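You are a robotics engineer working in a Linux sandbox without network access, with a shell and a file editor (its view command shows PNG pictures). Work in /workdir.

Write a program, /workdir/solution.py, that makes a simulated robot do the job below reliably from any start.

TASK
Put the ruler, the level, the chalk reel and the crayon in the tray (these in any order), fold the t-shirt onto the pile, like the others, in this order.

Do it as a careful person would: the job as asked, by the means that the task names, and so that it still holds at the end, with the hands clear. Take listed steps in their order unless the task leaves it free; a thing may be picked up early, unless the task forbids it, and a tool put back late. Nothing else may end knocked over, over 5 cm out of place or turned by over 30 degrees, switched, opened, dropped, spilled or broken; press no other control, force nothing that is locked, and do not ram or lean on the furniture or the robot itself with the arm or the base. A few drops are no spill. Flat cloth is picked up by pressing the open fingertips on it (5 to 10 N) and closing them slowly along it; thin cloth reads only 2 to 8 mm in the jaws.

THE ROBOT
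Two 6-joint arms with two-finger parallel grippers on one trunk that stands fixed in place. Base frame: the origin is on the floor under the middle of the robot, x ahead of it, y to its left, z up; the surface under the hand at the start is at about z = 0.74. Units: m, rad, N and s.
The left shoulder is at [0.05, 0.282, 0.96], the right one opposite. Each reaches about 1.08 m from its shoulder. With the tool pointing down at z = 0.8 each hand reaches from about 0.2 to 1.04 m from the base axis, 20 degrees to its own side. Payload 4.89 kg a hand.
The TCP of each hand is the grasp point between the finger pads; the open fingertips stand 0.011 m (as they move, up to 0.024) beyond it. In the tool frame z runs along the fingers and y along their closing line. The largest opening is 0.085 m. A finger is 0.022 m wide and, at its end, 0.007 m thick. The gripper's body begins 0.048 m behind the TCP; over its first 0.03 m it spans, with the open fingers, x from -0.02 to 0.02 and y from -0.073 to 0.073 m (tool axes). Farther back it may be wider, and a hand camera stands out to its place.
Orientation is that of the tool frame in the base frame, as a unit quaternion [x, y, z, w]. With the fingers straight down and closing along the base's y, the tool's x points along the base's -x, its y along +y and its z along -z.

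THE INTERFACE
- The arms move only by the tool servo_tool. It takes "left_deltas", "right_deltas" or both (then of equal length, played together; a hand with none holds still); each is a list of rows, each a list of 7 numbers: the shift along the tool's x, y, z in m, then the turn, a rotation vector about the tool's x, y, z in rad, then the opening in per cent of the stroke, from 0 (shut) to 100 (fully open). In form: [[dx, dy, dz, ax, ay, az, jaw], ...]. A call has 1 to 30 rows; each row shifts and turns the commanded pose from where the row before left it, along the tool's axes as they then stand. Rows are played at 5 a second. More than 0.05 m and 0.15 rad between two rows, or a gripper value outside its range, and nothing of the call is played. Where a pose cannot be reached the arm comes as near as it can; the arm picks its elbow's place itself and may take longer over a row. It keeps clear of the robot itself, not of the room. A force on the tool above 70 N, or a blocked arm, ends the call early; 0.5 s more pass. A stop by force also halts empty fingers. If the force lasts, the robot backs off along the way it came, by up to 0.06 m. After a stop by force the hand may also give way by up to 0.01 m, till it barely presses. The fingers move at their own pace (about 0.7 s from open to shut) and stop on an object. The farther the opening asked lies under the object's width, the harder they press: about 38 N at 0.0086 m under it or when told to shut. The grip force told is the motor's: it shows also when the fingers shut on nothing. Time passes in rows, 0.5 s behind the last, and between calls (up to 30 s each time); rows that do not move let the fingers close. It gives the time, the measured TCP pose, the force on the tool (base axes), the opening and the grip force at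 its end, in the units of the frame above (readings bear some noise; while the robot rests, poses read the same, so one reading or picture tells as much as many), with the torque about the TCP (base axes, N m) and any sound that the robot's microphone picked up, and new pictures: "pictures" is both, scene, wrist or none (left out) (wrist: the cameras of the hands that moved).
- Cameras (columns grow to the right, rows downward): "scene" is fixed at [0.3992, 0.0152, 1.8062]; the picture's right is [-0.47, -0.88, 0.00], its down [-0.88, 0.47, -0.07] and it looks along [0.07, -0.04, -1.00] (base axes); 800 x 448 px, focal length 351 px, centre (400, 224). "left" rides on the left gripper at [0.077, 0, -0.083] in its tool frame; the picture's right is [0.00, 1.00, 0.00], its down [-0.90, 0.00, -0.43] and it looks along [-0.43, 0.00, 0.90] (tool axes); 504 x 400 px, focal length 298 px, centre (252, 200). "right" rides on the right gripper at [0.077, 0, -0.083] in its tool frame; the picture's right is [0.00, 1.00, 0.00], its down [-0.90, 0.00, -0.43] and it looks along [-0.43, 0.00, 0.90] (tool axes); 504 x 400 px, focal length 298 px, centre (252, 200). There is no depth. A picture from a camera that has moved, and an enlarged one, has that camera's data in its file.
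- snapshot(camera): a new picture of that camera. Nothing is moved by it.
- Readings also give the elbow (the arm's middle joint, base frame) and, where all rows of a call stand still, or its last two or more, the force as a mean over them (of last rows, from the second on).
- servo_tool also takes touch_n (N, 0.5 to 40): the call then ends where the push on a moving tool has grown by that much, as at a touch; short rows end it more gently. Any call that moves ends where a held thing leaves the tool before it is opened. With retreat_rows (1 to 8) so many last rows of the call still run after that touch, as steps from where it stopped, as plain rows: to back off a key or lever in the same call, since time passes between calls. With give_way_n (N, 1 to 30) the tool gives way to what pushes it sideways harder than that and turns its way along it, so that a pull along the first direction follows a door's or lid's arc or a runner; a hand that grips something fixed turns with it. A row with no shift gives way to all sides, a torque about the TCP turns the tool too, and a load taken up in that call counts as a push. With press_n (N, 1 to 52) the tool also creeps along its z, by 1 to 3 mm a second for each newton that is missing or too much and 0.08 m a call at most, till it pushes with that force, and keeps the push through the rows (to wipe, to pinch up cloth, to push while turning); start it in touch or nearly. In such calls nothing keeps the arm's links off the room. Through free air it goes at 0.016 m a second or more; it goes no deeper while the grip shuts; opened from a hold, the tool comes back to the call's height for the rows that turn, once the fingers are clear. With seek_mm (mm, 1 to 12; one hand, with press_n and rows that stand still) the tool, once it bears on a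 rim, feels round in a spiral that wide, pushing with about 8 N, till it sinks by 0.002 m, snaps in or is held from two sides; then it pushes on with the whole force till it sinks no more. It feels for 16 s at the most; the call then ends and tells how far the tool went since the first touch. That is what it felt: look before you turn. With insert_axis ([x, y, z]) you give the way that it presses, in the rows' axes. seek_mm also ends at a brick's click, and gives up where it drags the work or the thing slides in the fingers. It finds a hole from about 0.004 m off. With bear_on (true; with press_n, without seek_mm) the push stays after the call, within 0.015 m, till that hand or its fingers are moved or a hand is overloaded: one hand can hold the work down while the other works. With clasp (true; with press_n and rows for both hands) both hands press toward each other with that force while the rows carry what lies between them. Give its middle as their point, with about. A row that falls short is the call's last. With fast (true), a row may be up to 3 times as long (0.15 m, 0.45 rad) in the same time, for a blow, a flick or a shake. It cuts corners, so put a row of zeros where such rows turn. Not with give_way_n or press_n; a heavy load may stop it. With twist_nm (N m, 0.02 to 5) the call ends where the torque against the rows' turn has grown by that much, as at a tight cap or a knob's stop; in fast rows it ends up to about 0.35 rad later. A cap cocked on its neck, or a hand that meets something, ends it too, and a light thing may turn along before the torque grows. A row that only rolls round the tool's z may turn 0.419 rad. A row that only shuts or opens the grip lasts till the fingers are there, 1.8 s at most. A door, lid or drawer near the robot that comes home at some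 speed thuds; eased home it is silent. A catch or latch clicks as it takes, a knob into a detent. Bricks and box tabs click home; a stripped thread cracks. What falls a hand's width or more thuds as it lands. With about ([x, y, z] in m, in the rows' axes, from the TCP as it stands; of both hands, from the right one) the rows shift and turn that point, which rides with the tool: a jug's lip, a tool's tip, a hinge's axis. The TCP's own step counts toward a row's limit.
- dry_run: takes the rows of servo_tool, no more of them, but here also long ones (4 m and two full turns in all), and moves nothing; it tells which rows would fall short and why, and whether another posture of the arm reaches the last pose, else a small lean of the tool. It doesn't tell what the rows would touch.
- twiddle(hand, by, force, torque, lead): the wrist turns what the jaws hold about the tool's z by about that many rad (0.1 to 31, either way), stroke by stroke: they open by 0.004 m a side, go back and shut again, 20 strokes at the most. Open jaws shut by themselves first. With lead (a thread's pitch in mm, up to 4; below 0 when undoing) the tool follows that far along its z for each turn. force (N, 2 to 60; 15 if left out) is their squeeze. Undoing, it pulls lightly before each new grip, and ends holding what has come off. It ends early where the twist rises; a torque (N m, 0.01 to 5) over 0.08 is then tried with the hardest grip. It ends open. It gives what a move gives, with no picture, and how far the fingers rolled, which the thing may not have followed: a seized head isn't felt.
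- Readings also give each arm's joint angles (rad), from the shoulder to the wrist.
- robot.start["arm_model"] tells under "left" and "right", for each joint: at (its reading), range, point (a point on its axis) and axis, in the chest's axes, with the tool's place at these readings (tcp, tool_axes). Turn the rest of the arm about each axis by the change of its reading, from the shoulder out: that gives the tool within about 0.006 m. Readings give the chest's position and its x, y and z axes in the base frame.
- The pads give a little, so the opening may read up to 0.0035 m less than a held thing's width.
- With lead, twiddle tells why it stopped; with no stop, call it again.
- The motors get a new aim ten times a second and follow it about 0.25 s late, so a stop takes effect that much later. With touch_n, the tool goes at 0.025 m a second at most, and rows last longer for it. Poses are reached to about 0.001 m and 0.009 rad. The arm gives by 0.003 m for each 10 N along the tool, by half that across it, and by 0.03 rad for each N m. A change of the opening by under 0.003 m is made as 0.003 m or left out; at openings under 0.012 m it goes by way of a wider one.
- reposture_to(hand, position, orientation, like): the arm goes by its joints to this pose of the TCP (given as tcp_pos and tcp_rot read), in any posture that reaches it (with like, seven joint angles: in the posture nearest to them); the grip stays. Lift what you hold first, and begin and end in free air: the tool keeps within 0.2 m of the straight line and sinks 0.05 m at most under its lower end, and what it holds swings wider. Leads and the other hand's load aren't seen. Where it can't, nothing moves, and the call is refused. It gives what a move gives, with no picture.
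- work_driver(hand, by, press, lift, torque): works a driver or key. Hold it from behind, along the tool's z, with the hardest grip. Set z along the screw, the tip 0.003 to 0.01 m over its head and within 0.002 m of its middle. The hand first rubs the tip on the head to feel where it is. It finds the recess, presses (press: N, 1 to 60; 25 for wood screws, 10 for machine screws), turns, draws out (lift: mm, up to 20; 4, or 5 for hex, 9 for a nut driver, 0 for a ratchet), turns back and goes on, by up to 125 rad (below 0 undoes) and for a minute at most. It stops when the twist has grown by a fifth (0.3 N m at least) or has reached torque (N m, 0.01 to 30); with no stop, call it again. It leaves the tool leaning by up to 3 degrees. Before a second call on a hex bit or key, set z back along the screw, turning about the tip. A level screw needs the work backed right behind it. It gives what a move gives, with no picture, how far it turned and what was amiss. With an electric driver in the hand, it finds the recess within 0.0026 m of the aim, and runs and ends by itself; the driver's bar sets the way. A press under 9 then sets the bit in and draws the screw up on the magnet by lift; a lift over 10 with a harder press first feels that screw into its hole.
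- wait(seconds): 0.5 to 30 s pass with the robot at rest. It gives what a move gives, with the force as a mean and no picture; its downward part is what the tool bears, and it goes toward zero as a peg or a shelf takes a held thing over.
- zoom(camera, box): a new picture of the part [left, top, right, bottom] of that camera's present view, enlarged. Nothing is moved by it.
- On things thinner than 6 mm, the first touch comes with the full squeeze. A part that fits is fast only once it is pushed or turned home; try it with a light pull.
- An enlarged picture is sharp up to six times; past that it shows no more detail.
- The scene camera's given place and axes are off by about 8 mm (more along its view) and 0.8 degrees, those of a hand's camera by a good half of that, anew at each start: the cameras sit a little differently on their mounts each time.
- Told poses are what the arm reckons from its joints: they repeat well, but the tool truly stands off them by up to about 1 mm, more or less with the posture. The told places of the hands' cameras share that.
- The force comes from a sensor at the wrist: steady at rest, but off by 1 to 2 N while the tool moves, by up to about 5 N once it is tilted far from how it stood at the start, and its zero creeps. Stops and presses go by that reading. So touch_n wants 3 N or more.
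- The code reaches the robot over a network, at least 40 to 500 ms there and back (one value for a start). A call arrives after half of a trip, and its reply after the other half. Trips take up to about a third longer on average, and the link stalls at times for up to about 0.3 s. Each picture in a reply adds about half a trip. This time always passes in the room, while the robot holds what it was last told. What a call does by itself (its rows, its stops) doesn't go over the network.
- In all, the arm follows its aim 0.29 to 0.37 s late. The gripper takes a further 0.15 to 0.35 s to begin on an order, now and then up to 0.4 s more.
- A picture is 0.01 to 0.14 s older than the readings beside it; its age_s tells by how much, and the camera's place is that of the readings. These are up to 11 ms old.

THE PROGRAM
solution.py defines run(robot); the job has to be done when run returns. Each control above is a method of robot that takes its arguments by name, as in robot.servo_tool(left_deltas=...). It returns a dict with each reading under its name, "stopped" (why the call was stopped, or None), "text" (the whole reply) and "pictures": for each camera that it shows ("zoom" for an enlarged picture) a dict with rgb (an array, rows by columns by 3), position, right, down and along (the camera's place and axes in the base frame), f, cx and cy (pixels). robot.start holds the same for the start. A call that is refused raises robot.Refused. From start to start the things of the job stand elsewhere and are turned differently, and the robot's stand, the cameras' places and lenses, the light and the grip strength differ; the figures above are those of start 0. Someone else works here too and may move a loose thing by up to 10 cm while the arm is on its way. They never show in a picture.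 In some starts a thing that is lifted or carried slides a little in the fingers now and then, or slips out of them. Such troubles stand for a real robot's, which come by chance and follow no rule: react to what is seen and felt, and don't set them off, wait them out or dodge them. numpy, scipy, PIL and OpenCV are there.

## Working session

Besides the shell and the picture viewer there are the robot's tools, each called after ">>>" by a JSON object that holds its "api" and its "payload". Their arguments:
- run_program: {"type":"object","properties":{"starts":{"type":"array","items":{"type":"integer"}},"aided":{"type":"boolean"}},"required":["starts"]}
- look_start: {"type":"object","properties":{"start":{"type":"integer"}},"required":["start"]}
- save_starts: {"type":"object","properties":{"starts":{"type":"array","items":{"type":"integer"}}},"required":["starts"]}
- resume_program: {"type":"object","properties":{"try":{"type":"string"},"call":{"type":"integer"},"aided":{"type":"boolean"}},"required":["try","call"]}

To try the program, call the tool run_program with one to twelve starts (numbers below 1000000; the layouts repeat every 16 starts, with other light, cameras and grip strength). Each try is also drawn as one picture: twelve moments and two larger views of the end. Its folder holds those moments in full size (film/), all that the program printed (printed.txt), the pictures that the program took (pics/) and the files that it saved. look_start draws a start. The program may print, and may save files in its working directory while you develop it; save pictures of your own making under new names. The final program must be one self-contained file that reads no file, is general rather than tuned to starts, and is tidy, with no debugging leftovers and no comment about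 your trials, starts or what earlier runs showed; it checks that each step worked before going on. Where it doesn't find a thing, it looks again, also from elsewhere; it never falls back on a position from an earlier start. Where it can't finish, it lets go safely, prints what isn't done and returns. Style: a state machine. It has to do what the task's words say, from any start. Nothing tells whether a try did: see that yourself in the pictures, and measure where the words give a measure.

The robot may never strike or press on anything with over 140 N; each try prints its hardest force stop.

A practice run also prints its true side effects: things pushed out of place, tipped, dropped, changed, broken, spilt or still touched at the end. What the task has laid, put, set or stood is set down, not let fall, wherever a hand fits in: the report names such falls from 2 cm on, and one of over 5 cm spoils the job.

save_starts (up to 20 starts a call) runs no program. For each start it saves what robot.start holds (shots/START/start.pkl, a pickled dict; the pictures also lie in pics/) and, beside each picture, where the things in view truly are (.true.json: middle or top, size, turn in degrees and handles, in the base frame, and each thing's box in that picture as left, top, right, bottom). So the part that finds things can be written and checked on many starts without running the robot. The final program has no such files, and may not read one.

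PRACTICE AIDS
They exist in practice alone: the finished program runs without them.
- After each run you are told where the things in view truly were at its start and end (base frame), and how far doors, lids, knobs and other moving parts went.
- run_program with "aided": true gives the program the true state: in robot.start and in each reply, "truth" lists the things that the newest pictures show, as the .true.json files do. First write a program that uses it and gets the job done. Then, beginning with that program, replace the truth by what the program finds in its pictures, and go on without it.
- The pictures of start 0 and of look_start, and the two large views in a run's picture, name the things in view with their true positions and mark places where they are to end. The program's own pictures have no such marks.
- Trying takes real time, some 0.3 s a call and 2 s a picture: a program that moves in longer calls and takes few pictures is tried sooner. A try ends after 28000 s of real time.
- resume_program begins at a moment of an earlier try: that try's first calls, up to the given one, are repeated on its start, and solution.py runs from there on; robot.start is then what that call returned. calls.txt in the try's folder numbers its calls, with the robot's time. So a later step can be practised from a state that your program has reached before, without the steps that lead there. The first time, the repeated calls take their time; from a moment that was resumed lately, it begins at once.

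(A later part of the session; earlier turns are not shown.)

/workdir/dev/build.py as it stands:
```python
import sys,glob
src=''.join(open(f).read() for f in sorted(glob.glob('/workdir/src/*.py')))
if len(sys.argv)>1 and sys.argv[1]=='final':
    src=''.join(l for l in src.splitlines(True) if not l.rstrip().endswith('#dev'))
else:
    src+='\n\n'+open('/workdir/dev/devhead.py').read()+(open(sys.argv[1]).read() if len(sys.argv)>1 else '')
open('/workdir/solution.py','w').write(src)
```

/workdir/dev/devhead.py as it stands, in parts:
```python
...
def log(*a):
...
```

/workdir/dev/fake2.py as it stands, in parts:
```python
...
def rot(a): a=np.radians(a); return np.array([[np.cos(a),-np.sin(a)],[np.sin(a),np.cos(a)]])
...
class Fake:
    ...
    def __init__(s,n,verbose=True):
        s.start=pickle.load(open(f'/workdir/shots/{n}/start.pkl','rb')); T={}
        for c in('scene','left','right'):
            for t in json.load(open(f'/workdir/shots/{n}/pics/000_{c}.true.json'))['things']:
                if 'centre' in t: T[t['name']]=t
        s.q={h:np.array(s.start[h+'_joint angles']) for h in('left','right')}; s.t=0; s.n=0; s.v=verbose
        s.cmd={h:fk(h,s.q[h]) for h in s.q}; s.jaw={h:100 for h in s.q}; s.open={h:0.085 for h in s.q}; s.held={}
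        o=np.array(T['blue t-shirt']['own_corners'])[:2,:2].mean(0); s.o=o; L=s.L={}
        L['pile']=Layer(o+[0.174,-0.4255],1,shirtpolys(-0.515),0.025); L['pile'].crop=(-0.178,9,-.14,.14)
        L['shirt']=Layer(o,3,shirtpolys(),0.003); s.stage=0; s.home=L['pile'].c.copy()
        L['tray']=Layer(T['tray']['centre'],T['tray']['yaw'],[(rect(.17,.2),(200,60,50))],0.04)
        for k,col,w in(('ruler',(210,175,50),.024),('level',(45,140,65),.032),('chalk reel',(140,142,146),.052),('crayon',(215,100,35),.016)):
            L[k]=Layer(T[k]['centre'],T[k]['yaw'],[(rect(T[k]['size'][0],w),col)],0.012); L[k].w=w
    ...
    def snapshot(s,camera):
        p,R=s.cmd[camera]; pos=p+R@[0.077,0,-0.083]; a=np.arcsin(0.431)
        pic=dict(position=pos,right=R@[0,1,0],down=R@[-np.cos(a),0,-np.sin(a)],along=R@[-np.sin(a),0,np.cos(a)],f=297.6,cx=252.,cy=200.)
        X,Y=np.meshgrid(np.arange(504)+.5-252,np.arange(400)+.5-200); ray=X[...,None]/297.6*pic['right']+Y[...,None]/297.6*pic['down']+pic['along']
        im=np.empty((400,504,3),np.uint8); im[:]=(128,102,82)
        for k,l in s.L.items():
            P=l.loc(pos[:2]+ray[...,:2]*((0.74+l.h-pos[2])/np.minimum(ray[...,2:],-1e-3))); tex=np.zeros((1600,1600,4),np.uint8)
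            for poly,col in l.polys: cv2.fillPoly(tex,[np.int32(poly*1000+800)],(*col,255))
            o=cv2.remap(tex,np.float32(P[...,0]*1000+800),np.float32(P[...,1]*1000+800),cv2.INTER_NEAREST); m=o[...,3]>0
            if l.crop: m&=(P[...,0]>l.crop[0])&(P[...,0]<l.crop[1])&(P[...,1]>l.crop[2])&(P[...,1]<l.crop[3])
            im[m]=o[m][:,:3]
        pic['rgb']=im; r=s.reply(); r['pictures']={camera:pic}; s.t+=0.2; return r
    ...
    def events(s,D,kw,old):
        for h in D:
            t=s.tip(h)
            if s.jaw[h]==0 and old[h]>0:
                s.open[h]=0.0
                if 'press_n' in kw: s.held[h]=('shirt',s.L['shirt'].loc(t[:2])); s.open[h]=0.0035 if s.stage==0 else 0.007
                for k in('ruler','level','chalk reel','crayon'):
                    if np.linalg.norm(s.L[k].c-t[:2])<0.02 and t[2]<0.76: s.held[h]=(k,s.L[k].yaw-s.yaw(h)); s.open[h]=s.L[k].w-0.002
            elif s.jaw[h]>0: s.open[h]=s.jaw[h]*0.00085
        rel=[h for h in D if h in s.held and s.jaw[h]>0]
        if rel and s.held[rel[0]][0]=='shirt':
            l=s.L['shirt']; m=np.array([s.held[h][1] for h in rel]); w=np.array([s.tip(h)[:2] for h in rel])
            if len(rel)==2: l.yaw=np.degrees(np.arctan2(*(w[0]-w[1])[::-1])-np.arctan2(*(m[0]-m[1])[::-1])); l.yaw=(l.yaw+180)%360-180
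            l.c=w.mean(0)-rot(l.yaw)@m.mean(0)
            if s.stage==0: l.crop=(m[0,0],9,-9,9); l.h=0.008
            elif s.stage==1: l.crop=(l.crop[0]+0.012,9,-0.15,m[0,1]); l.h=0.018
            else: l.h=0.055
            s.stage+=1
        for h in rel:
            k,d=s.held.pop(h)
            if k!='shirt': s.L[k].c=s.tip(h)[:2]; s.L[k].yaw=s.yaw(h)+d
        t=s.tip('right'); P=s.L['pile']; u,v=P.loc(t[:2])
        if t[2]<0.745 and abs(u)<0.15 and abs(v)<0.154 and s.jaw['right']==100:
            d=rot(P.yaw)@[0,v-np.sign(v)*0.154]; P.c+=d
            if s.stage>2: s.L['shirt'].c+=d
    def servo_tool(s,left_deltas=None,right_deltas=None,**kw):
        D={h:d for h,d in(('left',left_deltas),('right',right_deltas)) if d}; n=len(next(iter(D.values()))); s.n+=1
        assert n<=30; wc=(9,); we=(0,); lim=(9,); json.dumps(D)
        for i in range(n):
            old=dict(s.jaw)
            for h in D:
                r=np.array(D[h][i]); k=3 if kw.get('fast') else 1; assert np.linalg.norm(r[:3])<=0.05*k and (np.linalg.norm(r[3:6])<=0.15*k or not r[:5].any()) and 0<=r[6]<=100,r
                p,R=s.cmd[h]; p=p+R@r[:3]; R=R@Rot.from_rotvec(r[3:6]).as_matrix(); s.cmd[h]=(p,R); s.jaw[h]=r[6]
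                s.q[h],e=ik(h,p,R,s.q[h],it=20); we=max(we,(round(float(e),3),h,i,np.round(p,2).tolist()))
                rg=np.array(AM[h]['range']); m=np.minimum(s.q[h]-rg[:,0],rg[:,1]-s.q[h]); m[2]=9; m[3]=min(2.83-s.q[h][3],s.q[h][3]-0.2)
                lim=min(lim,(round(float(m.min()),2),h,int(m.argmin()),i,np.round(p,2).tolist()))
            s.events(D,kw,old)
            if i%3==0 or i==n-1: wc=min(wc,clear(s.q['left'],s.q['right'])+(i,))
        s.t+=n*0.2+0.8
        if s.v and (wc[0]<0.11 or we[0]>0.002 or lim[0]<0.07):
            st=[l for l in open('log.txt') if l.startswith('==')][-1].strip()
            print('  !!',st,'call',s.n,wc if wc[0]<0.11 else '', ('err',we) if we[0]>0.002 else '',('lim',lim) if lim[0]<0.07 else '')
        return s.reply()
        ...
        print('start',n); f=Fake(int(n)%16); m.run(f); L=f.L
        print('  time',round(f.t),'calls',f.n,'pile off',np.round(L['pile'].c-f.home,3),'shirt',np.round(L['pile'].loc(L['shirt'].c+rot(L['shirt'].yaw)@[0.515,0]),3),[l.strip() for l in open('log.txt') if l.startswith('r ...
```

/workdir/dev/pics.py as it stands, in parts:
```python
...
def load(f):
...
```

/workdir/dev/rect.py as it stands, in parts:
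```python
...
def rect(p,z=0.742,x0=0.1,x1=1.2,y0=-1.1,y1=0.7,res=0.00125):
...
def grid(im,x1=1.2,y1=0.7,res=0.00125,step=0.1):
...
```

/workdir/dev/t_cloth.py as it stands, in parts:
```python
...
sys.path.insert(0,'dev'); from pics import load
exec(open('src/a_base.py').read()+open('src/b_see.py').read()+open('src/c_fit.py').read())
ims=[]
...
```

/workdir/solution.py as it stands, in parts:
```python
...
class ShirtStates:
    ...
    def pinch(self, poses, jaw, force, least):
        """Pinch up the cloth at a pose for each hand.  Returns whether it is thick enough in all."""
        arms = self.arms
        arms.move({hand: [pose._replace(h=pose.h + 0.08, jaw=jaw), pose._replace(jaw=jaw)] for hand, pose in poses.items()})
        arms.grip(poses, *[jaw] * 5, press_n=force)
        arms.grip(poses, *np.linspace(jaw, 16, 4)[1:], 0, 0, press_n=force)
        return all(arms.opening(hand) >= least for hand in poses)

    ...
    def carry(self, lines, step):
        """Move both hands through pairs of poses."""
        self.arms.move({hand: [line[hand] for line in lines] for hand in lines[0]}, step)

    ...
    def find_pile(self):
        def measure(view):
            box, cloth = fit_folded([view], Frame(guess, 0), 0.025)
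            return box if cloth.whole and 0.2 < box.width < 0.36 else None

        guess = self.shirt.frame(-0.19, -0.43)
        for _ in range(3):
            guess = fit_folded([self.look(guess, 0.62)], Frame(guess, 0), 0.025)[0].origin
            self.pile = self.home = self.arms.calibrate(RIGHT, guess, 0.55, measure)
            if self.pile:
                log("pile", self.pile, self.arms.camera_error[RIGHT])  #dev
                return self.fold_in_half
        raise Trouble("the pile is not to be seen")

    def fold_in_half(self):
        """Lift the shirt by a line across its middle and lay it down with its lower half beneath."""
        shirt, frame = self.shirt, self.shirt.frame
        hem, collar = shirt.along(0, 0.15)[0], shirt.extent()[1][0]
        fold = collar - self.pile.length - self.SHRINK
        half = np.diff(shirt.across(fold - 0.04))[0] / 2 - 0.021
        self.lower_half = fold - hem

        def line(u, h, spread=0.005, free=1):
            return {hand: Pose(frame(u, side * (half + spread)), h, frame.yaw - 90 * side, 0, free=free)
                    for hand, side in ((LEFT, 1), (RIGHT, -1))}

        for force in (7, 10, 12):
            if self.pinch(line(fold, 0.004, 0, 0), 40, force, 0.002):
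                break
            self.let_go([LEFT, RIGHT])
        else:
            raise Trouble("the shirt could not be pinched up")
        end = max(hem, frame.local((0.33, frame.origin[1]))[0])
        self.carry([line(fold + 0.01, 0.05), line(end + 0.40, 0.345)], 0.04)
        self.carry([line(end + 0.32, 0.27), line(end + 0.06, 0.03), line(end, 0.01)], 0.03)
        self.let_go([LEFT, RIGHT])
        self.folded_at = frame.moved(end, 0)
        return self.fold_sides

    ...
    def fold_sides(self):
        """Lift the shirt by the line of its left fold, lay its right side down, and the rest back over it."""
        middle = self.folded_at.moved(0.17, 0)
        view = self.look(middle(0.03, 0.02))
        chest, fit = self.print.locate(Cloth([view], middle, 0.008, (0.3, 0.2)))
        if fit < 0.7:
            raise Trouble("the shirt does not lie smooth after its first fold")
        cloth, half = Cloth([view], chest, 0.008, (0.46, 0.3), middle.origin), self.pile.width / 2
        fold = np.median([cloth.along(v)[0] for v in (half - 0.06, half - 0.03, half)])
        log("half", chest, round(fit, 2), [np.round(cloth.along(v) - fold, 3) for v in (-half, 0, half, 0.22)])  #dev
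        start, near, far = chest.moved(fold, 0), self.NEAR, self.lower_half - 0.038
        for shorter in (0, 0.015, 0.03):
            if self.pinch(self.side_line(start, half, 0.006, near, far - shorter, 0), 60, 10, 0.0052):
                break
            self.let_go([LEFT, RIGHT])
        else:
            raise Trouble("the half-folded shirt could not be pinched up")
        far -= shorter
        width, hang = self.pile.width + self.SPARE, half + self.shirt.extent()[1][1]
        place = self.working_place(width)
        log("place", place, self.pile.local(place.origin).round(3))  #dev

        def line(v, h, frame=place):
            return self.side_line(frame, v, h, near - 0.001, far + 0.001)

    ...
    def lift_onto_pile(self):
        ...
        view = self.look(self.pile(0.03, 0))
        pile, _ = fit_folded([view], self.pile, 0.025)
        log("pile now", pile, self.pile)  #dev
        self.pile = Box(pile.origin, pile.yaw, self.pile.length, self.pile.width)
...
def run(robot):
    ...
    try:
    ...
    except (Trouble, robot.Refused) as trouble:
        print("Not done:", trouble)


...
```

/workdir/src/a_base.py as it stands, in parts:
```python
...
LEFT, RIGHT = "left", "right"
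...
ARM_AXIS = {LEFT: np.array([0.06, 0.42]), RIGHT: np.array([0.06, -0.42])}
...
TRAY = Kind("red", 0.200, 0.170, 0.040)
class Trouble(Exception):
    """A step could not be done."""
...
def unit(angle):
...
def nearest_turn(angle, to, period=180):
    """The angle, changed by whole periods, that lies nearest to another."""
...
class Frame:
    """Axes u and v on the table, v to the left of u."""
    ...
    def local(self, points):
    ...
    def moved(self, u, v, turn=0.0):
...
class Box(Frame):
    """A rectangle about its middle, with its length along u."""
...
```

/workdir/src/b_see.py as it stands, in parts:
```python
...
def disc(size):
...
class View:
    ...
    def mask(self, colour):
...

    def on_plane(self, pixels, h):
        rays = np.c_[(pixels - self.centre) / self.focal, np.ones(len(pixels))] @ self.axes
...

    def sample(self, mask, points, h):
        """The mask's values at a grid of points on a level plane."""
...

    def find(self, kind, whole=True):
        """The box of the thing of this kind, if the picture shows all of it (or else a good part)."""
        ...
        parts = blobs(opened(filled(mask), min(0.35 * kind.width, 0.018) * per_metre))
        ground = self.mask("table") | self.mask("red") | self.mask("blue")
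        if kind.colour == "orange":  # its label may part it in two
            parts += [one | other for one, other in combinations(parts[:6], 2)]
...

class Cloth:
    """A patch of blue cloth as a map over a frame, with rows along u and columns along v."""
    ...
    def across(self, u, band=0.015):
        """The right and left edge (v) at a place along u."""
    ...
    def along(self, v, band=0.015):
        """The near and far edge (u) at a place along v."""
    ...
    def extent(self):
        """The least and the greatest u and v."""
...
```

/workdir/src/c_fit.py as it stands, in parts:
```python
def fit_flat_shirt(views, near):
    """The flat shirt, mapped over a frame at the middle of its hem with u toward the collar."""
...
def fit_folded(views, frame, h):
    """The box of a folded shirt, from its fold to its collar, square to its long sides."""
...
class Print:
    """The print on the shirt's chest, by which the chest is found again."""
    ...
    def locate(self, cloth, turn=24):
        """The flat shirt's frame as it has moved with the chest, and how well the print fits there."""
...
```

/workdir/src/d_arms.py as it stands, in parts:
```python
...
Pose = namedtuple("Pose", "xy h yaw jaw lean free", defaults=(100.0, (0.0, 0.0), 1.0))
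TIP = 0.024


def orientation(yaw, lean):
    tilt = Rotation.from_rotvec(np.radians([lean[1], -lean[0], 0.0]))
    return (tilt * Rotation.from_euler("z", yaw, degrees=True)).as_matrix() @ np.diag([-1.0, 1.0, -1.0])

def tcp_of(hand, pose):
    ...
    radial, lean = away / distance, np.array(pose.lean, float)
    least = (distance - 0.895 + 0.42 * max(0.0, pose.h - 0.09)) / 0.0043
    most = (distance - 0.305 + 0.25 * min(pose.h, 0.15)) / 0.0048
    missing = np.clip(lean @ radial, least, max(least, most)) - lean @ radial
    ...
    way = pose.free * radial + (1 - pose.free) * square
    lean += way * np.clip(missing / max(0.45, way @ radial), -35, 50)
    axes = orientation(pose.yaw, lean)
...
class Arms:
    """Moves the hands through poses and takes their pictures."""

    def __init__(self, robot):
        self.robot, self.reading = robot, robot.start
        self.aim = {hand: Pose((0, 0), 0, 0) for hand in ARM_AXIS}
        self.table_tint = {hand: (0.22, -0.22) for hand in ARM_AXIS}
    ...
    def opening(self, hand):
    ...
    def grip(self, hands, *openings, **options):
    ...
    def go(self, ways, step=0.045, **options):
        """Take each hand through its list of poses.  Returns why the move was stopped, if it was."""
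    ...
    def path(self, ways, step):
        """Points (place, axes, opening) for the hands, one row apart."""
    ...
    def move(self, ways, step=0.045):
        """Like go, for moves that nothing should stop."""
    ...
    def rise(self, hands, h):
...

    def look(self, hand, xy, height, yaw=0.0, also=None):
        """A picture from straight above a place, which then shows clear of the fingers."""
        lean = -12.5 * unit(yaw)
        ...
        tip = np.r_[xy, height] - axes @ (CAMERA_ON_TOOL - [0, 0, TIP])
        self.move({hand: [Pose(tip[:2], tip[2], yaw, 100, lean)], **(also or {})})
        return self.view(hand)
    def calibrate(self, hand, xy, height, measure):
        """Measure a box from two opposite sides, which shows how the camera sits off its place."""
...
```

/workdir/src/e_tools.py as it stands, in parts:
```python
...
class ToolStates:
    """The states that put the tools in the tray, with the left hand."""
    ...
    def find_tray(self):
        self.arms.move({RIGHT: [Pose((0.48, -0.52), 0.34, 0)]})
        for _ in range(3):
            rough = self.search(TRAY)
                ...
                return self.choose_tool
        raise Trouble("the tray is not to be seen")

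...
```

```bash
cd /workdir; python3 - <<'E'
import sys,pickle,cv2,numpy as np; sys.path.insert(0,'dev')
from rect import *
ims=[]
for s in (0,2,14):
    st=pickle.load(open(f'shots/{s}/start.pkl','rb'))
    ims.append(grid(rect(st['pictures']['scene'],x0=0.1,x1=1.25,y0=-0.5,y1=0.9,res=0.0023),1.25,0.9,0.0023)[...,::-1])
cv2.imwrite('v/a.png',np.hstack(ims))
E
python3 - <<'E'
import json,numpy as np
for n in range(16):
    T={}
    for c in('scene','left','right'):
        for t in json.load(open(f'/workdir/shots/{n}/pics/000_{c}.true.json'))['things']:
            if 'centre' in t: T[t['name']]=t
    o=np.array(T['blue t-shirt']['own_corners'])[:2,:2].mean(0)
    print(n,o.round(3),'tray',np.round(T['tray']['centre'][:2],3),(np.array(T['tray']['centre'][:2])-o).round(3),round((T['tray']['yaw']+180)%180-90), [k for k in T if k not in('tray','ruler','level','crayon','chalk reel','blue t-shirt')])
E
```

```text
0 [ 0.368 -0.338] tray [0.662 0.126] [0.294 0.464] -1 []
1 [ 0.268 -0.238] tray [0.554 0.23 ] [0.286 0.468] 12 []
2 [ 0.218 -0.338] tray [0.504 0.078] [0.286 0.416] 3 []
3 [ 0.268 -0.289] tray [0.545 0.158] [0.277 0.446] -12 []
4 [ 0.318 -0.238] tray [0.616 0.193] [0.298 0.432] -3 []
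5 [ 0.268 -0.238] tray [0.54  0.182] [0.272 0.42 ] -7 []
6 [ 0.218 -0.238] tray [0.567 0.231] [0.349 0.47 ] 1 []
7 [ 0.268 -0.188] tray [0.564 0.32 ] [0.296 0.508] -19 []
8 [ 0.318 -0.238] tray [0.619 0.248] [0.301 0.486] -14 []
9 [ 0.218 -0.338] tray [0.517 0.151] [0.298 0.489] 26 []
10 [ 0.218 -0.289] tray [0.52  0.218] [0.302 0.507] 6 []
11 [ 0.218 -0.388] tray [0.532 0.102] [0.314 0.49 ] 1 []
12 [ 0.218 -0.238] tray [0.535 0.246] [0.317 0.484] -14 []
13 [ 0.318 -0.338] tray [0.605 0.157] [0.287 0.495] 20 []
14 [ 0.268 -0.388] tray [0.515 0.053] [0.247 0.442] 5 []
15 [ 0.218 -0.338] tray [0.495 0.086] [0.276 0.424] -4 []
```

View /workdir/v/a.png

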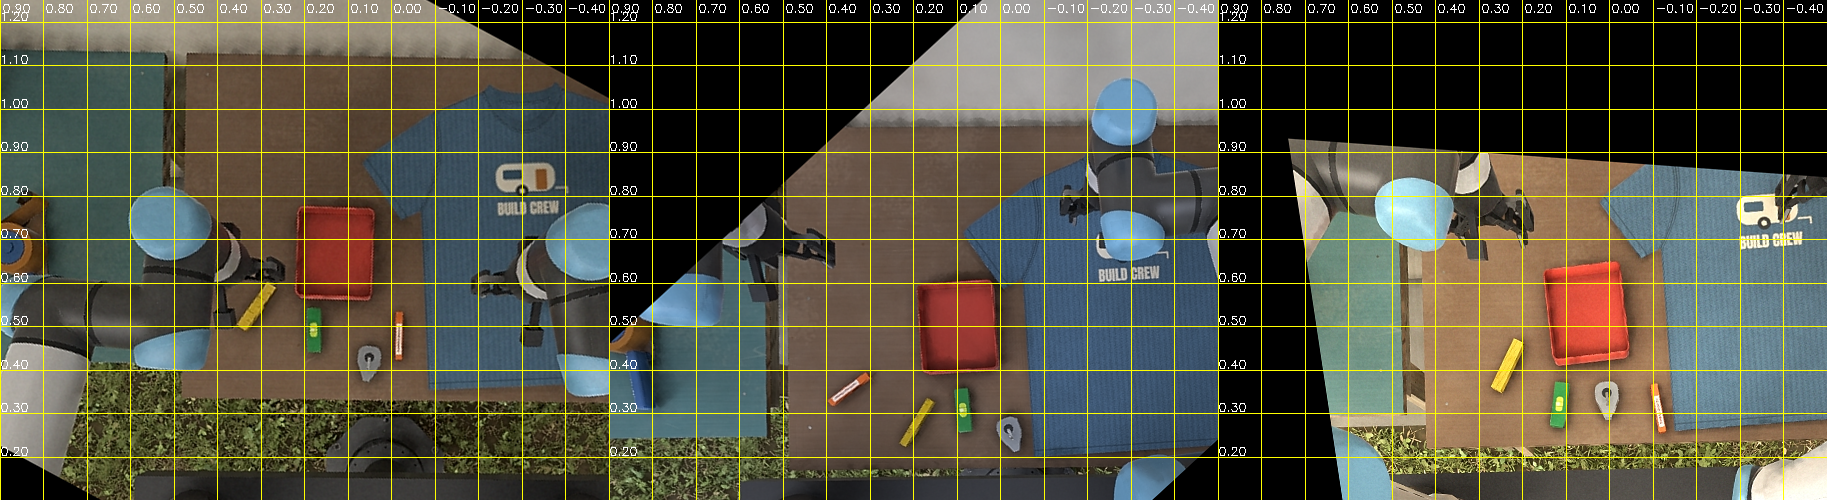

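```bash
cd /workdir; mkdir -p old; cp -r src old/src_drag; python3 - <<'E'
p='src/b_see.py'; s=open(p).read()
s=s.replace('''    def find(self, kind, whole=True):''','''    def table_ends(self, frame):
        """How far the table is seen to go on along a frame's u."""
        steps = np.arange(0, 0.6, 0.004)
        points = frame(steps[None, :], np.linspace(-0.06, 0.06, 9)[:, None])
        ground = cv2.morphologyEx(self.ground(), cv2.MORPH_CLOSE, disc(5))
        return steps[np.argmin(np.r_[np.median(self.sample(ground, points, 0), axis=0)[:-1] > 0.5, False])]

    def find(self, kind, whole=True):''')
s=s.replace('''        ground = self.mask("table") | self.mask("red") | self.mask("blue")
''','''        ground = self.ground()
''')
s=s.replace('''    def on_plane(self''','''    def ground(self):
        return self.mask("table") | self.mask("red") | self.mask("blue")

    def on_plane(self''')
open(p,'w').write(s)
p='src/d_arms.py'; s=open(p).read()
s=s.replace('''    least = (distance - 0.895 + 0.42 * max(0.0, pose.h - 0.09)) / 0.0043
''','''    least = np.interp(distance, REACH[0] + (REACH[1] - REACH[0]) * (pose.h / 0.55) ** 2, REACH_LEANS)
''')
s=s.replace('''np.clip(missing / max(0.45, way @ radial), -35, 50)''','''np.clip(missing / max(0.45, way @ radial), -35, 75)''')
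s=s.replace('''TIP = 0.024
''','''TIP = 0.024
# How far from its arm's axis a hand reaches at these outward leans, on the table and 0.55 over it.
REACH_LEANS = (-40, 0, 15, 25, 35, 45, 55, 65, 75)
REACH = np.array([[0.700, 0.892, 0.962, 1.005, 1.040, 1.062, 1.078, 1.088, 1.090],
                  [0.380, 0.640, 0.740, 0.810, 0.870, 0.930, 0.972, 1.010, 1.035]])
''')
s=s.replace('''    def look(self, hand, xy, height, yaw=0.0, also=None):
        """A picture from straight above a place, which then shows clear of the fingers."""''','''    def look(self, hand, xy, height, yaw=0.0):
        """A picture from straight above a place, with the other hand out of the way."""''')
s=s.replace('''        self.move({hand: [Pose(tip[:2], tip[2], yaw, 100, lean)], **(also or {})})''','''        self.move({**{other: [pose] for other, pose in self.REST.items()}, hand: [Pose(tip[:2], tip[2], yaw, 100, lean)]})''')
s=s.replace('''    """Moves the hands through poses and takes their pictures."""

''','''    """Moves the hands through poses and takes their pictures."""

    REST = {LEFT: Pose((0.45, 0.45), 0.30, -90), RIGHT: Pose((0.48, -0.55), 0.34, 0)}

''')
open(p,'w').write(s)
p='src/e_tools.py'; s=open(p).read()
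s=s.replace('''        self.arms.move({RIGHT: [Pose((0.48, -0.52), 0.34, 0)]})
''','')
open(p,'w').write(s)
E
cat > src/f_shirt.py <<'E'
class ShirtStates:
    """The states that fold the shirt onto the pile.

    The shirt is folded in half on the table.  Then both its sides are folded under in one hold, as
    it is laid on the pile.  That takes two hands, and the left arm cannot reach the pile, so the
    tray is slid out of the way and the pile is slid nearer.  Both are slid back at the end.
    """

    PILE_H = 0.04
    SHRINK = 0.008      # by which the folded shirt gets shorter as its sides are folded
    SPARE = 0.004
    DRIFT = 0.027
    NEAR = 0.022
    SIDE = -1
    LEFTMOST = 0.24

    def __init__(self, arms, tray):
        self.arms, self.tray, self.tray_home = arms, tray, tray
        self.shirt = self.print = self.pile = self.pile_home = None

    def pinch(self, poses, jaw, force):
        """Pinch up the cloth at a pose for each hand."""
        arms = self.arms
        arms.move({hand: [pose._replace(h=pose.h + 0.08, jaw=jaw), pose._replace(jaw=jaw)] for hand, pose in poses.items()})
        arms.grip(poses, *[jaw] * 5, press_n=force)
        arms.grip(poses, *np.linspace(jaw, 16, 4)[1:], 0, 0, press_n=force)

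    def let_go(self, hands):
        self.arms.grip(hands, 28)
        self.arms.move({hand: [self.arms.pose(hand)._replace(h=self.arms.pose(hand).h + 0.08)] for hand in hands}, 0.03)

    def carry(self, lines, step):
        """Move both hands through pairs of poses."""
        self.arms.move({hand: [line[hand] for line in lines] for hand in lines[0]}, step)

    def find_shirt(self):
        views = [self.arms.look(RIGHT, (0.42, -0.3), 0.6), self.arms.look(RIGHT, (0.70, -0.3), 0.52)]
        for _ in range(3):
            shirt = fit_flat_shirt(views, (0.65, -0.3))
            log("shirt", shirt.frame, shirt.whole, np.round(shirt.extent(), 3))  #dev
            if shirt.whole:
                break
            views += [self.arms.look(RIGHT, shirt.frame(u, 0), 0.55) for u in ((-0.2, 0.1) if len(views) == 2 else (-0.05,))]
        self.shirt, self.print = shirt, Print(shirt)
        return self.find_pile

    def find_pile(self):
        def measure(view):
            box, cloth = fit_folded([view], Frame(guess, 0), 0.025)
            return box if cloth.whole and 0.2 < box.width < 0.36 else None

        guess = self.shirt.frame(-0.19, -0.43)
        for _ in range(3):
            guess = fit_folded([self.arms.look(RIGHT, guess, 0.62)], Frame(guess, 0), 0.025)[0].origin
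            self.pile = self.pile_home = self.arms.calibrate(RIGHT, guess, 0.55, measure)
            if self.pile:
                log("pile", self.pile, self.arms.camera_error[RIGHT])  #dev
                return self.make_room
        raise Trouble("the pile is not to be seen")

    def see_tray(self):
        for height in (0.42, 0.52):
            view = self.arms.look(LEFT, self.tray.origin, height, -90)
            box = view.find(TRAY) or view.find(TRAY, whole=False)
            if box:
                self.tray = Box(box.origin, nearest_turn(box.yaw, self.tray.yaw), TRAY.length, TRAY.width)
            if view.find(TRAY):
                log("tray", self.tray)  #dev
                return
        raise Trouble("the tray is not to be seen")

    def slide_tray(self, way, step):
        """Take the tray by its near wall and slide it through these frames."""
        def pose(frame, h=TRAY.height - 0.014, jaw=0):
            return Pose(frame(0.003 - TRAY.length / 2, 0), h, frame.yaw - 90, jaw)

        arms = self.arms
        for _ in range(4):
            self.see_tray()
            if np.linalg.norm(self.tray.origin - way[-1].origin) < 0.015 and abs(self.tray.yaw - way[-1].yaw) < 6:
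                return
            arms.move({LEFT: [pose(self.tray, 0.12, 24), pose(self.tray, 0.06, 24)]})
            if not arms.go({LEFT: [pose(self.tray, jaw=24)]}, touch_n=5):
                arms.grip([LEFT], 0)
                arms.go({LEFT: [pose(frame) for frame in way]}, step)
                self.tray = arms.pose(LEFT)
                self.tray = Frame(self.tray.xy, self.tray.yaw + 90).moved(TRAY.length / 2, 0)
                arms.grip([LEFT], 24)
            arms.rise([LEFT], 0.12)
        raise Trouble("the tray could not be slid to its place")

    def make_room(self):
        """Choose the place for the half-folded shirt at the table's left end, and clear it of the tray."""
        shirt = self.shirt
        bare = Frame((0.68, shirt.frame(0.1, shirt.extent()[1][1] + 0.19)[1]), 0)
        view = self.arms.look(LEFT, bare(0, 0.12), 0.56, -90)
        far, left = bare(view.table_ends(bare.moved(0, 0.08)), view.table_ends(bare.moved(0.08, 0, 90)))
        fold = max(shirt.frame(shirt.extent()[0][0], 0)[0], 0.33)
        self.place = Frame((fold, min(left - 0.25, self.LEFTMOST)), self.pile.yaw)
        log("table", round(far, 3), round(left, 3), "place", self.place)  #dev
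        self.slide_tray([Frame((self.tray.origin[0], bare.origin[1]), 0),
                         Frame((min(fold + 0.45, far - TRAY.length) + TRAY.length / 2, bare.origin[1]), 0)], 0.02)
        return self.fold_in_half

    def fold_in_half(self):
        """Lift the shirt by a line across its middle and lay it down with its lower half beneath."""
        arms, shirt, place = self.arms, self.shirt, self.place
        hem, collar = shirt.along(0, 0.15)[0], shirt.extent()[1][0]
        fold = collar - self.pile.length - self.SHRINK
        half = np.diff(shirt.across(fold - 0.04))[0] / 2 - 0.021
        self.lower_half, start = fold - hem, shirt.frame.moved(fold, 0)

        def line(frame, u, h, spread=0.005, free=1):
            return {hand: Pose(frame(u, side * (half + spread)), h, frame.yaw - 90 * side, 0, free=free)
                    for hand, side in ((LEFT, 1), (RIGHT, -1))}

        for force in (7, 10, 12):
            self.pinch(line(start, 0, 0.004, 0, 0), 40, force)
            if min(map(arms.opening, ARM_AXIS)) > 0.002:
                break
            self.let_go([LEFT, RIGHT])
        else:
            raise Trouble("the shirt could not be pinched up")
        self.carry([line(start, 0, 0.05), line(start.moved(0, 0.12), 0.02, 0.40), line(place, 0.41, 0.42)], 0.04)
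        self.carry([line(place, u, h) for u, h in ((0.40, 0.37), (0.32, 0.27), (0.06, 0.03), (0, 0.01))], 0.03)
        self.let_go([LEFT, RIGHT])
        return self.fetch_pile

    def see_half(self):
        middle = self.place.moved(0.18, 0)
        view = self.arms.look(LEFT, middle(0, -0.04), 0.62)
        chest, fit = self.print.locate(Cloth([view], middle, 0.008, (0.3, 0.2)))
        if fit < 0.7:
            raise Trouble("the shirt does not lie smooth after its first fold")
        self.half = Cloth([view], chest, 0.008, (0.46, 0.39), middle.origin)
        log("half", chest, round(fit, 2), [np.round(self.half.along(v), 3) for v in (-0.22, -0.14, 0, 0.14, 0.22)], np.round(self.half.extent(), 3))  #dev

    def see_pile(self):
        box, cloth = fit_folded([self.arms.look(RIGHT, self.pile.origin, 0.55, -90)], self.pile, 0.025)
        log("pile now", box, self.pile, cloth.whole)  #dev
        self.pile = Box(box.origin, box.yaw, self.pile.length, self.pile.width)

    def push_pile(self, goal):
        """Slide the pile sideways with the right hand's open fingers against its foot."""
        pile = self.pile
        side = -np.sign(pile.local(goal.origin)[1])

        def pose(frame, gap, h=-0.004):
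            frame = frame.moved(0, 0, -self.twist)
            return Pose(frame(0, side * (pile.width / 2 + 0.006 + gap)), h, frame.yaw - 90, 100, 18 * unit(frame.yaw - 90 * side))

        self.arms.move({RIGHT: [pose(pile, 0.03, 0.13), pose(pile, 0.03), pose(pile, 0.008)]})
        self.arms.move({RIGHT: [pose(goal, 0), pose(goal, 0.025), pose(goal, 0.025, 0.13)]}, 0.03)
        self.pile = Box(goal.origin, goal.yaw, pile.length, pile.width)

    def fetch_pile(self):
        self.see_half()
        self.see_pile()
        shift = self.pile.local(self.half.points)[:, 1].min() - 0.022 - self.pile.width / 2
        goal, self.twist = Frame(self.pile.origin + (0, shift), self.pile.yaw), 0
        self.push_pile(goal)
        self.see_pile()
        self.twist = self.pile.yaw - goal.yaw
        return self.fold_sides

    def fold_sides(self):
        """Lift the shirt by the line of one side's fold, lay the other side on the pile, and the rest back over it."""
        arms, side, width = self.arms, self.SIDE, self.pile.width + self.SPARE
        near, far = self.NEAR, self.lower_half - 0.038

        def line(frame, v, h, spread=0.001, free=0.5):
            return {LEFT: Pose(frame(far + spread, side * v), h, frame.yaw - 180, 0, free=free),
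                    RIGHT: Pose(frame(near - spread, side * v), h, frame.yaw, 0, free=free)}

        for _ in range(3):
            fold = np.median([self.half.along(side * (width / 2 - inward))[0] for inward in (0, 0.03, 0.06)])
            start = self.half.frame.moved(fold, 0)
            self.pinch(line(start, self.pile.width / 2, 0.006, 0, 0), 60, 10)
            if arms.opening(LEFT) > 0.0045 and arms.opening(RIGHT) > 0.003:
                break
            self.let_go([LEFT, RIGHT])
            self.see_half()
            far -= 0.012
        else:
            raise Trouble("the half-folded shirt could not be pinched up")
        hang, top = self.pile.width / 2 + self.shirt.extent()[1][1], self.PILE_H
        goal = self.pile.moved(-self.pile.length / 2, -side * self.DRIFT)
        tip = hang - 1.5 * width
        self.carry([line(start, width / 2, 0.05), line(start, width / 2 - 0.08, hang + 0.03),
                    line(goal, tip + 0.02, top + hang + 0.015)], 0.04)
        self.carry([line(goal, v, top + h) for v, h in (
            (tip, hang - 0.025), (-width / 2, width - 0.01), (0, 0.17), (width / 2, 0.02))], 0.03)
        self.let_go([LEFT, RIGHT])
        return self.check_fold

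    def check_fold(self):
        view = self.arms.look(RIGHT, self.pile.origin, 0.55, -90)
        box, cloth = fit_folded([view], self.pile, 0.04)
        chest, fit = self.print.locate(Cloth([view], self.pile, 0.052, (0.3, 0.3)))
        log("on pile", box, self.pile.local(box.origin), "chest", self.pile.local(chest(self.shirt.extent()[1][0], 0)), round(chest.yaw - self.pile.yaw, 1), round(fit, 2))  #dev
        return self.tidy_up

    def tidy_up(self):
        self.slide_tray([self.tray_home], 0.004)
        self.arms.move({hand: [pose] for hand, pose in self.arms.REST.items()})
        self.push_pile(self.pile_home)
        self.see_pile()
        for v, lean, yaw in ((0.27, -35, -90), (-0.27, 35, 90)):  #dev
            self.arms.move({RIGHT: [Pose(self.pile(0, v), 0.25, yaw, 100, (0, lean)), Pose(self.pile(0, v), 0.10, yaw, 100, (0, lean))]}); self.arms.view(RIGHT); self.arms.rise([RIGHT], 0.25)  #dev
        return None


def run_states(state):
    while state:
        log("==", state.__name__)  #dev
        state = state()


def run(robot):
    arms = Arms(robot)
    tools = ToolStates(arms)
    try:
        run_states(tools.find_tray)
        if TOOLS_ONLY: return  #dev
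        run_states(ShirtStates(arms, tools.tray).find_shirt)
    except (Trouble, robot.Refused) as trouble:
        print("Not done:", trouble)
E
python3 - <<'E'
p='/workdir/dev/fake2.py'; s=open(p).read()
s=s.replace("im[:]=(128,102,82)","im[:]=(200,195,185); W=pos[:2]+ray[...,:2]*((0.74-pos[2])/np.minimum(ray[...,2:],-1e-3))-s.o; im[(W[...,0]>-.03)&(W[...,0]<.76)&(abs(W[...,1])<.82)]=(128,102,82)")
s=s.replace("""            elif s.jaw[h]>0: s.open""","""                if np.linalg.norm(s.L['tray'].c-t[:2])<0.11 and 0.76<t[2]<0.775: s.held[h]=('tray',(s.yaw(h),t[:2])); s.open[h]=0.003
            elif s.jaw[h]>0: s.open""")
s=s.replace("""            if k!='shirt': s.L[k].c""","""            if k=='tray':
                for j in('tray','ruler','level','chalk reel','crayon'):
                    a=s.yaw(h)-d[0]; s.L[j].c=s.tip(h)[:2]+rot(a)@(s.L[j].c-d[1]); s.L[j].yaw+=a
            elif k!='shirt': s.L[k].c""")
s=s.replace("""elif s.stage==1: l.crop=(l.crop[0]+0.012,9,-0.15,m[0,1]); l.h=0.018
            else: l.h=0.055""","""else: l.crop=(l.crop[0],9,-0.14,0.14); l.h=0.052; l.c+=[0,0.027*np.sign(m[0,1])]""")
s=s.replace("if s.stage>2:","if s.stage>1:").replace("abs(v)<0.154","abs(v)<0.146").replace("np.sign(v)*0.154","np.sign(v)*0.146")
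s=s.replace("l.startswith('rest')","l.startswith('table')").replace("wc[0]<0.11","wc[0]<0.075")
s=s.replace("s.start=pickle","s.maxlean=0; s.start=pickle").replace("            s.events(D,kw,old)","            s.events(D,kw,old); s.maxlean=max(s.maxlean,round(np.degrees(np.arccos(-s.cmd['left'][1][2,2]))))").replace("'calls',f.n,","'calls',f.n,'lean',f.maxlean,")
open(p,'w').write(s)
E
echo "ShirtStates.SIDE=1; ShirtStates.LEFTMOST=0.20" > dev/v_left.py
python3 dev/build.py; (python3 dev/fake2.py 0 14 7 > /tmp/f1.txt &  python3 dev/fake2.py 11 12 13 > /tmp/f2.txt; wait); cat /tmp/f1.txt /tmp/f2.txt | cut -c1-190;  python3 dev/build.py dev/v_left.py; (python3 dev/fake2.py 0 14 7 > /tmp/f1.txt &  python3 dev/fake2.py 11 12 13 > /tmp/f2.txt; wait); cat /tmp/f1.txt /tmp/f2.txt | cut -c1-190
```

```text
start 0
start 11
start 0
start 11/workdir/dev/fake2.py:87: RuntimeWarning: invalid value encountered in arccos
  s.events(D,kw,old); s.maxlean=max(s.maxlean,round(np.degrees(np.arccos(-s.cmd['left'][1][2,2]))))
Traceback (most recent call last):
  File "/workdir/dev/fake2.py", line 98, in <module>
    print('start',n); f=Fake(int(n)%16); m.run(f); L=f.L
                                         ~~~~~^^^
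  File "/workdir/solution.py", line 821, in run
    run_states(tools.find_tray)
    ~~~~~~~~~~^^^^^^^^^^^^^^^^^
  File "/workdir/solution.py", line 814, in run_states
    state = state()
  File "/workdir/solution.py", line 489, in find_tray
    self.tray = rough and self.arms.calibrate(LEFT, rough.origin, 0.42, lambda view: view.find(TRAY))
                          ~~~~~~~~~~~~~~~~~~~^^^^^^^^^^^^^^^^^^^^^^^^^^^^^^^^^^^^^^^^^^^^^^^^^^^^^^^^
  File "/workdir/solution.py", line 439, in calibrate
    first, second = (measure(self.look(hand, xy, height, yaw)) for yaw in (85, -95))
    ^^^^^^^^^^^^^
  File "/workdir/solution.py", line 439, in <genexpr>
    first, second = (measure(self.look(hand, xy, height, yaw)) for yaw in (85, -95))
                             ~~~~~~~~~^^^^^^^^^^^^^^^^^^^^^^^
  File "/workdir/solution.py", line 434, in look
    self.move({**{other: [pose] for other, pose in self.REST.items()}, hand: [Pose(tip[:2], tip[2], yaw, 100, lean)]})
    ~~~~~~~~~^^^^^^^^^^^^^^^^^^^^^^^^^^^^^^^^^^^^^^^^^^^^^^^^^^^^^^^^^^^^^^^^^^^^^^^^^^^^^^^^^^^^^^^^^^^^^^^^^^^^^^^^^
  File "/workdir/solution.py", line 415, in move
    stopped = self.go(ways, step)
  File "/workdir/solution.py", line 370, in go
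    self.servo({hand: self.rows(hand, [point[hand] for point in part]) for hand in ways}, **options)
    ~~~~~~~~~~^^^^^^^^^^^^^^^^^^^^^^^^^^^^^^^^^^^^^^^^^^^^^^^^^^^^^^^^^^^^^^^^^^^^^^^^^^^^^^^^^^^^^^
  File "/workdir/solution.py", line 355, in servo
    self.reading = self.robot.servo_tool(**{hand + "_deltas": rows[hand] for hand in rows}, **options)
                   ~~~~~~~~~~~~~~~~~~~~~^^^^^^^^^^^^^^^^^^^^^^^^^^^^^^^^^^^^^^^^^^^^^^^^^^^^^^^^^^^^^^
  File "/workdir/dev/fake2.py", line 87, in servo_tool
    s.events(D,kw,old); s.maxlean=max(s.maxlean,round(np.degrees(np.arccos(-s.cmd['left'][1][2,2]))))
                                                ~~~~~^^^^^^^^^^^^^^^^^^^^^^^^^^^^^^^^^^^^^^^^^^^^^^^
ValueError: cannot convert float NaN to integer
/workdir/dev/fake2.py:87: RuntimeWarning: invalid value encountered in arccos
  s.events(D,kw,old); s.maxlean=max(s.maxlean,round(np.degrees(np.arccos(-s.cmd['left'][1][2,2]))))
Traceback (most recent call last):
  File "/workdir/dev/fake2.py", line 98, in <module>
    print('start',n); f=Fake(int(n)%16); m.run(f); L=f.L
                                         ~~~~~^^^
  File "/workdir/solution.py", line 821, in run
    run_states(tools.find_tray)
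    ~~~~~~~~~~^^^^^^^^^^^^^^^^^
  File "/workdir/solution.py", line 814, in run_states
    state = state()
  File "/workdir/solution.py", line 489, in find_tray
    self.tray = rough and self.arms.calibrate(LEFT, rough.origin, 0.42, lambda view: view.find(TRAY))
                          ~~~~~~~~~~~~~~~~~~~^^^^^^^^^^^^^^^^^^^^^^^^^^^^^^^^^^^^^^^^^^^^^^^^^^^^^^^^
  File "/workdir/solution.py", line 439, in calibrate
    first, second = (measure(self.look(hand, xy, height, yaw)) for yaw in (85, -95))
    ^^^^^^^^^^^^^
  File "/workdir/solution.py", line 439, in <genexpr>
    first, second = (measure(self.look(hand, xy, height, yaw)) for yaw in (85, -95))
                             ~~~~~~~~~^^^^^^^^^^^^^^^^^^^^^^^
  File "/workdir/solution.py", line 434, in look
    self.move({**{other: [pose] for other, pose in self.REST.items()}, hand: [Pose(tip[:2], tip[2], yaw, 100, lean)]})
    ~~~~~~~~~^^^^^^^^^^^^^^^^^^^^^^^^^^^^^^^^^^^^^^^^^^^^^^^^^^^^^^^^^^^^^^^^^^^^^^^^^^^^^^^^^^^^^^^^^^^^^^^^^^^^^^^^^
  File "/workdir/solution.py", line 415, in move
    stopped = self.go(ways, step)
  File "/workdir/solution.py", line 370, in go
    self.servo({hand: self.rows(hand, [point[hand] for point in part]) for hand in ways}, **options)
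    ~~~~~~~~~~^^^^^^^^^^^^^^^^^^^^^^^^^^^^^^^^^^^^^^^^^^^^^^^^^^^^^^^^^^^^^^^^^^^^^^^^^^^^^^^^^^^^^^
  File "/workdir/solution.py", line 355, in servo
    self.reading = self.robot.servo_tool(**{hand + "_deltas": rows[hand] for hand in rows}, **options)
                   ~~~~~~~~~~~~~~~~~~~~~^^^^^^^^^^^^^^^^^^^^^^^^^^^^^^^^^^^^^^^^^^^^^^^^^^^^^^^^^^^^^^
  File "/workdir/dev/fake2.py", line 87, in servo_tool
    s.events(D,kw,old); s.maxlean=max(s.maxlean,round(np.degrees(np.arccos(-s.cmd['left'][1][2,2]))))
                                                ~~~~~^^^^^^^^^^^^^^^^^^^^^^^^^^^^^^^^^^^^^^^^^^^^^^^
ValueError: cannot convert float NaN to integer
/workdir/dev/fake2.py:87: RuntimeWarning: invalid value encountered in arccos
  s.events(D,kw,old); s.maxlean=max(s.maxlean,round(np.degrees(np.arccos(-s.cmd['left'][1][2,2]))))
Traceback (most recent call last):
  File "/workdir/dev/fake2.py", line 98, in <module>
    print('start',n); f=Fake(int(n)%16); m.run(f); L=f.L
                                         ~~~~~^^^
  File "/workdir/solution.py", line 821, in run
    run_states(tools.find_tray)
    ~~~~~~~~~~^^^^^^^^^^^^^^^^^
  File "/workdir/solution.py", line 814, in run_states
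    state = state()
  File "/workdir/solution.py", line 489, in find_tray
    self.tray = rough and self.arms.calibrate(LEFT, rough.origin, 0.42, lambda view: view.find(TRAY))
                          ~~~~~~~~~~~~~~~~~~~^^^^^^^^^^^^^^^^^^^^^^^^^^^^^^^^^^^^^^^^^^^^^^^^^^^^^^^^
  File "/workdir/solution.py", line 439, in calibrate
    first, second = (measure(self.look(hand, xy, height, yaw)) for yaw in (85, -95))
    ^^^^^^^^^^^^^
  File "/workdir/solution.py", line 439, in <genexpr>
    first, second = (measure(self.look(hand, xy, height, yaw)) for yaw in (85, -95))
                             ~~~~~~~~~^^^^^^^^^^^^^^^^^^^^^^^
  File "/workdir/solution.py", line 434, in look
    self.move({**{other: [pose] for other, pose in self.REST.items()}, hand: [Pose(tip[:2], tip[2], yaw, 100, lean)]})
    ~~~~~~~~~^^^^^^^^^^^^^^^^^^^^^^^^^^^^^^^^^^^^^^^^^^^^^^^^^^^^^^^^^^^^^^^^^^^^^^^^^^^^^^^^^^^^^^^^^^^^^^^^^^^^^^^^^
  File "/workdir/solution.py", line 415, in move
    stopped = self.go(ways, step)
  File "/workdir/solution.py", line 370, in go
    self.servo({hand: self.rows(hand, [point[hand] for point in part]) for hand in ways}, **options)
    ~~~~~~~~~~^^^^^^^^^^^^^^^^^^^^^^^^^^^^^^^^^^^^^^^^^^^^^^^^^^^^^^^^^^^^^^^^^^^^^^^^^^^^^^^^^^^^^^
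  File "/workdir/solution.py", line 355, in servo
    self.reading = self.robot.servo_tool(**{hand + "_deltas": rows[hand] for hand in rows}, **options)
                   ~~~~~~~~~~~~~~~~~~~~~^^^^^^^^^^^^^^^^^^^^^^^^^^^^^^^^^^^^^^^^^^^^^^^^^^^^^^^^^^^^^^
  File "/workdir/dev/fake2.py", line 87, in servo_tool
    s.events(D,kw,old); s.maxlean=max(s.maxlean,round(np.degrees(np.arccos(-s.cmd['left'][1][2,2]))))
                                                ~~~~~^^^^^^^^^^^^^^^^^^^^^^^^^^^^^^^^^^^^^^^^^^^^^^^
ValueError: cannot convert float NaN to integer
/workdir/dev/fake2.py:87: RuntimeWarning: invalid value encountered in arccos
  s.events(D,kw,old); s.maxlean=max(s.maxlean,round(np.degrees(np.arccos(-s.cmd['left'][1][2,2]))))
Traceback (most recent call last):
  File "/workdir/dev/fake2.py", line 98, in <module>
    print('start',n); f=Fake(int(n)%16); m.run(f); L=f.L
                                         ~~~~~^^^
  File "/workdir/solution.py", line 821, in run
    run_states(tools.find_tray)
    ~~~~~~~~~~^^^^^^^^^^^^^^^^^
  File "/workdir/solution.py", line 814, in run_states
    state = state()
  File "/workdir/solution.py", line 489, in find_tray
    self.tray = rough and self.arms.calibrate(LEFT, rough.origin, 0.42, lambda view: view.find(TRAY))
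                          ~~~~~~~~~~~~~~~~~~~^^^^^^^^^^^^^^^^^^^^^^^^^^^^^^^^^^^^^^^^^^^^^^^^^^^^^^^^
  File "/workdir/solution.py", line 439, in calibrate
    first, second = (measure(self.look(hand, xy, height, yaw)) for yaw in (85, -95))
    ^^^^^^^^^^^^^
  File "/workdir/solution.py", line 439, in <genexpr>
    first, second = (measure(self.look(hand, xy, height, yaw)) for yaw in (85, -95))
                             ~~~~~~~~~^^^^^^^^^^^^^^^^^^^^^^^
  File "/workdir/solution.py", line 434, in look
    self.move({**{other: [pose] for other, pose in self.REST.items()}, hand: [Pose(tip[:2], tip[2], yaw, 100, lean)]})
    ~~~~~~~~~^^^^^^^^^^^^^^^^^^^^^^^^^^^^^^^^^^^^^^^^^^^^^^^^^^^^^^^^^^^^^^^^^^^^^^^^^^^^^^^^^^^^^^^^^^^^^^^^^^^^^^^^^
  File "/workdir/solution.py", line 415, in move
    stopped = self.go(ways, step)
  File "/workdir/solution.py", line 370, in go
    self.servo({hand: self.rows(hand, [point[hand] for point in part]) for hand in ways}, **options)
    ~~~~~~~~~~^^^^^^^^^^^^^^^^^^^^^^^^^^^^^^^^^^^^^^^^^^^^^^^^^^^^^^^^^^^^^^^^^^^^^^^^^^^^^^^^^^^^^^
  File "/workdir/solution.py", line 355, in servo
    self.reading = self.robot.servo_tool(**{hand + "_deltas": rows[hand] for hand in rows}, **options)
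                   ~~~~~~~~~~~~~~~~~~~~~^^^^^^^^^^^^^^^^^^^^^^^^^^^^^^^^^^^^^^^^^^^^^^^^^^^^^^^^^^^^^^
  File "/workdir/dev/fake2.py", line 87, in servo_tool
    s.events(D,kw,old); s.maxlean=max(s.maxlean,round(np.degrees(np.arccos(-s.cmd['left'][1][2,2]))))
                                                ~~~~~^^^^^^^^^^^^^^^^^^^^^^^^^^^^^^^^^^^^^^^^^^^^^^^
ValueError: cannot convert float NaN to integer
```

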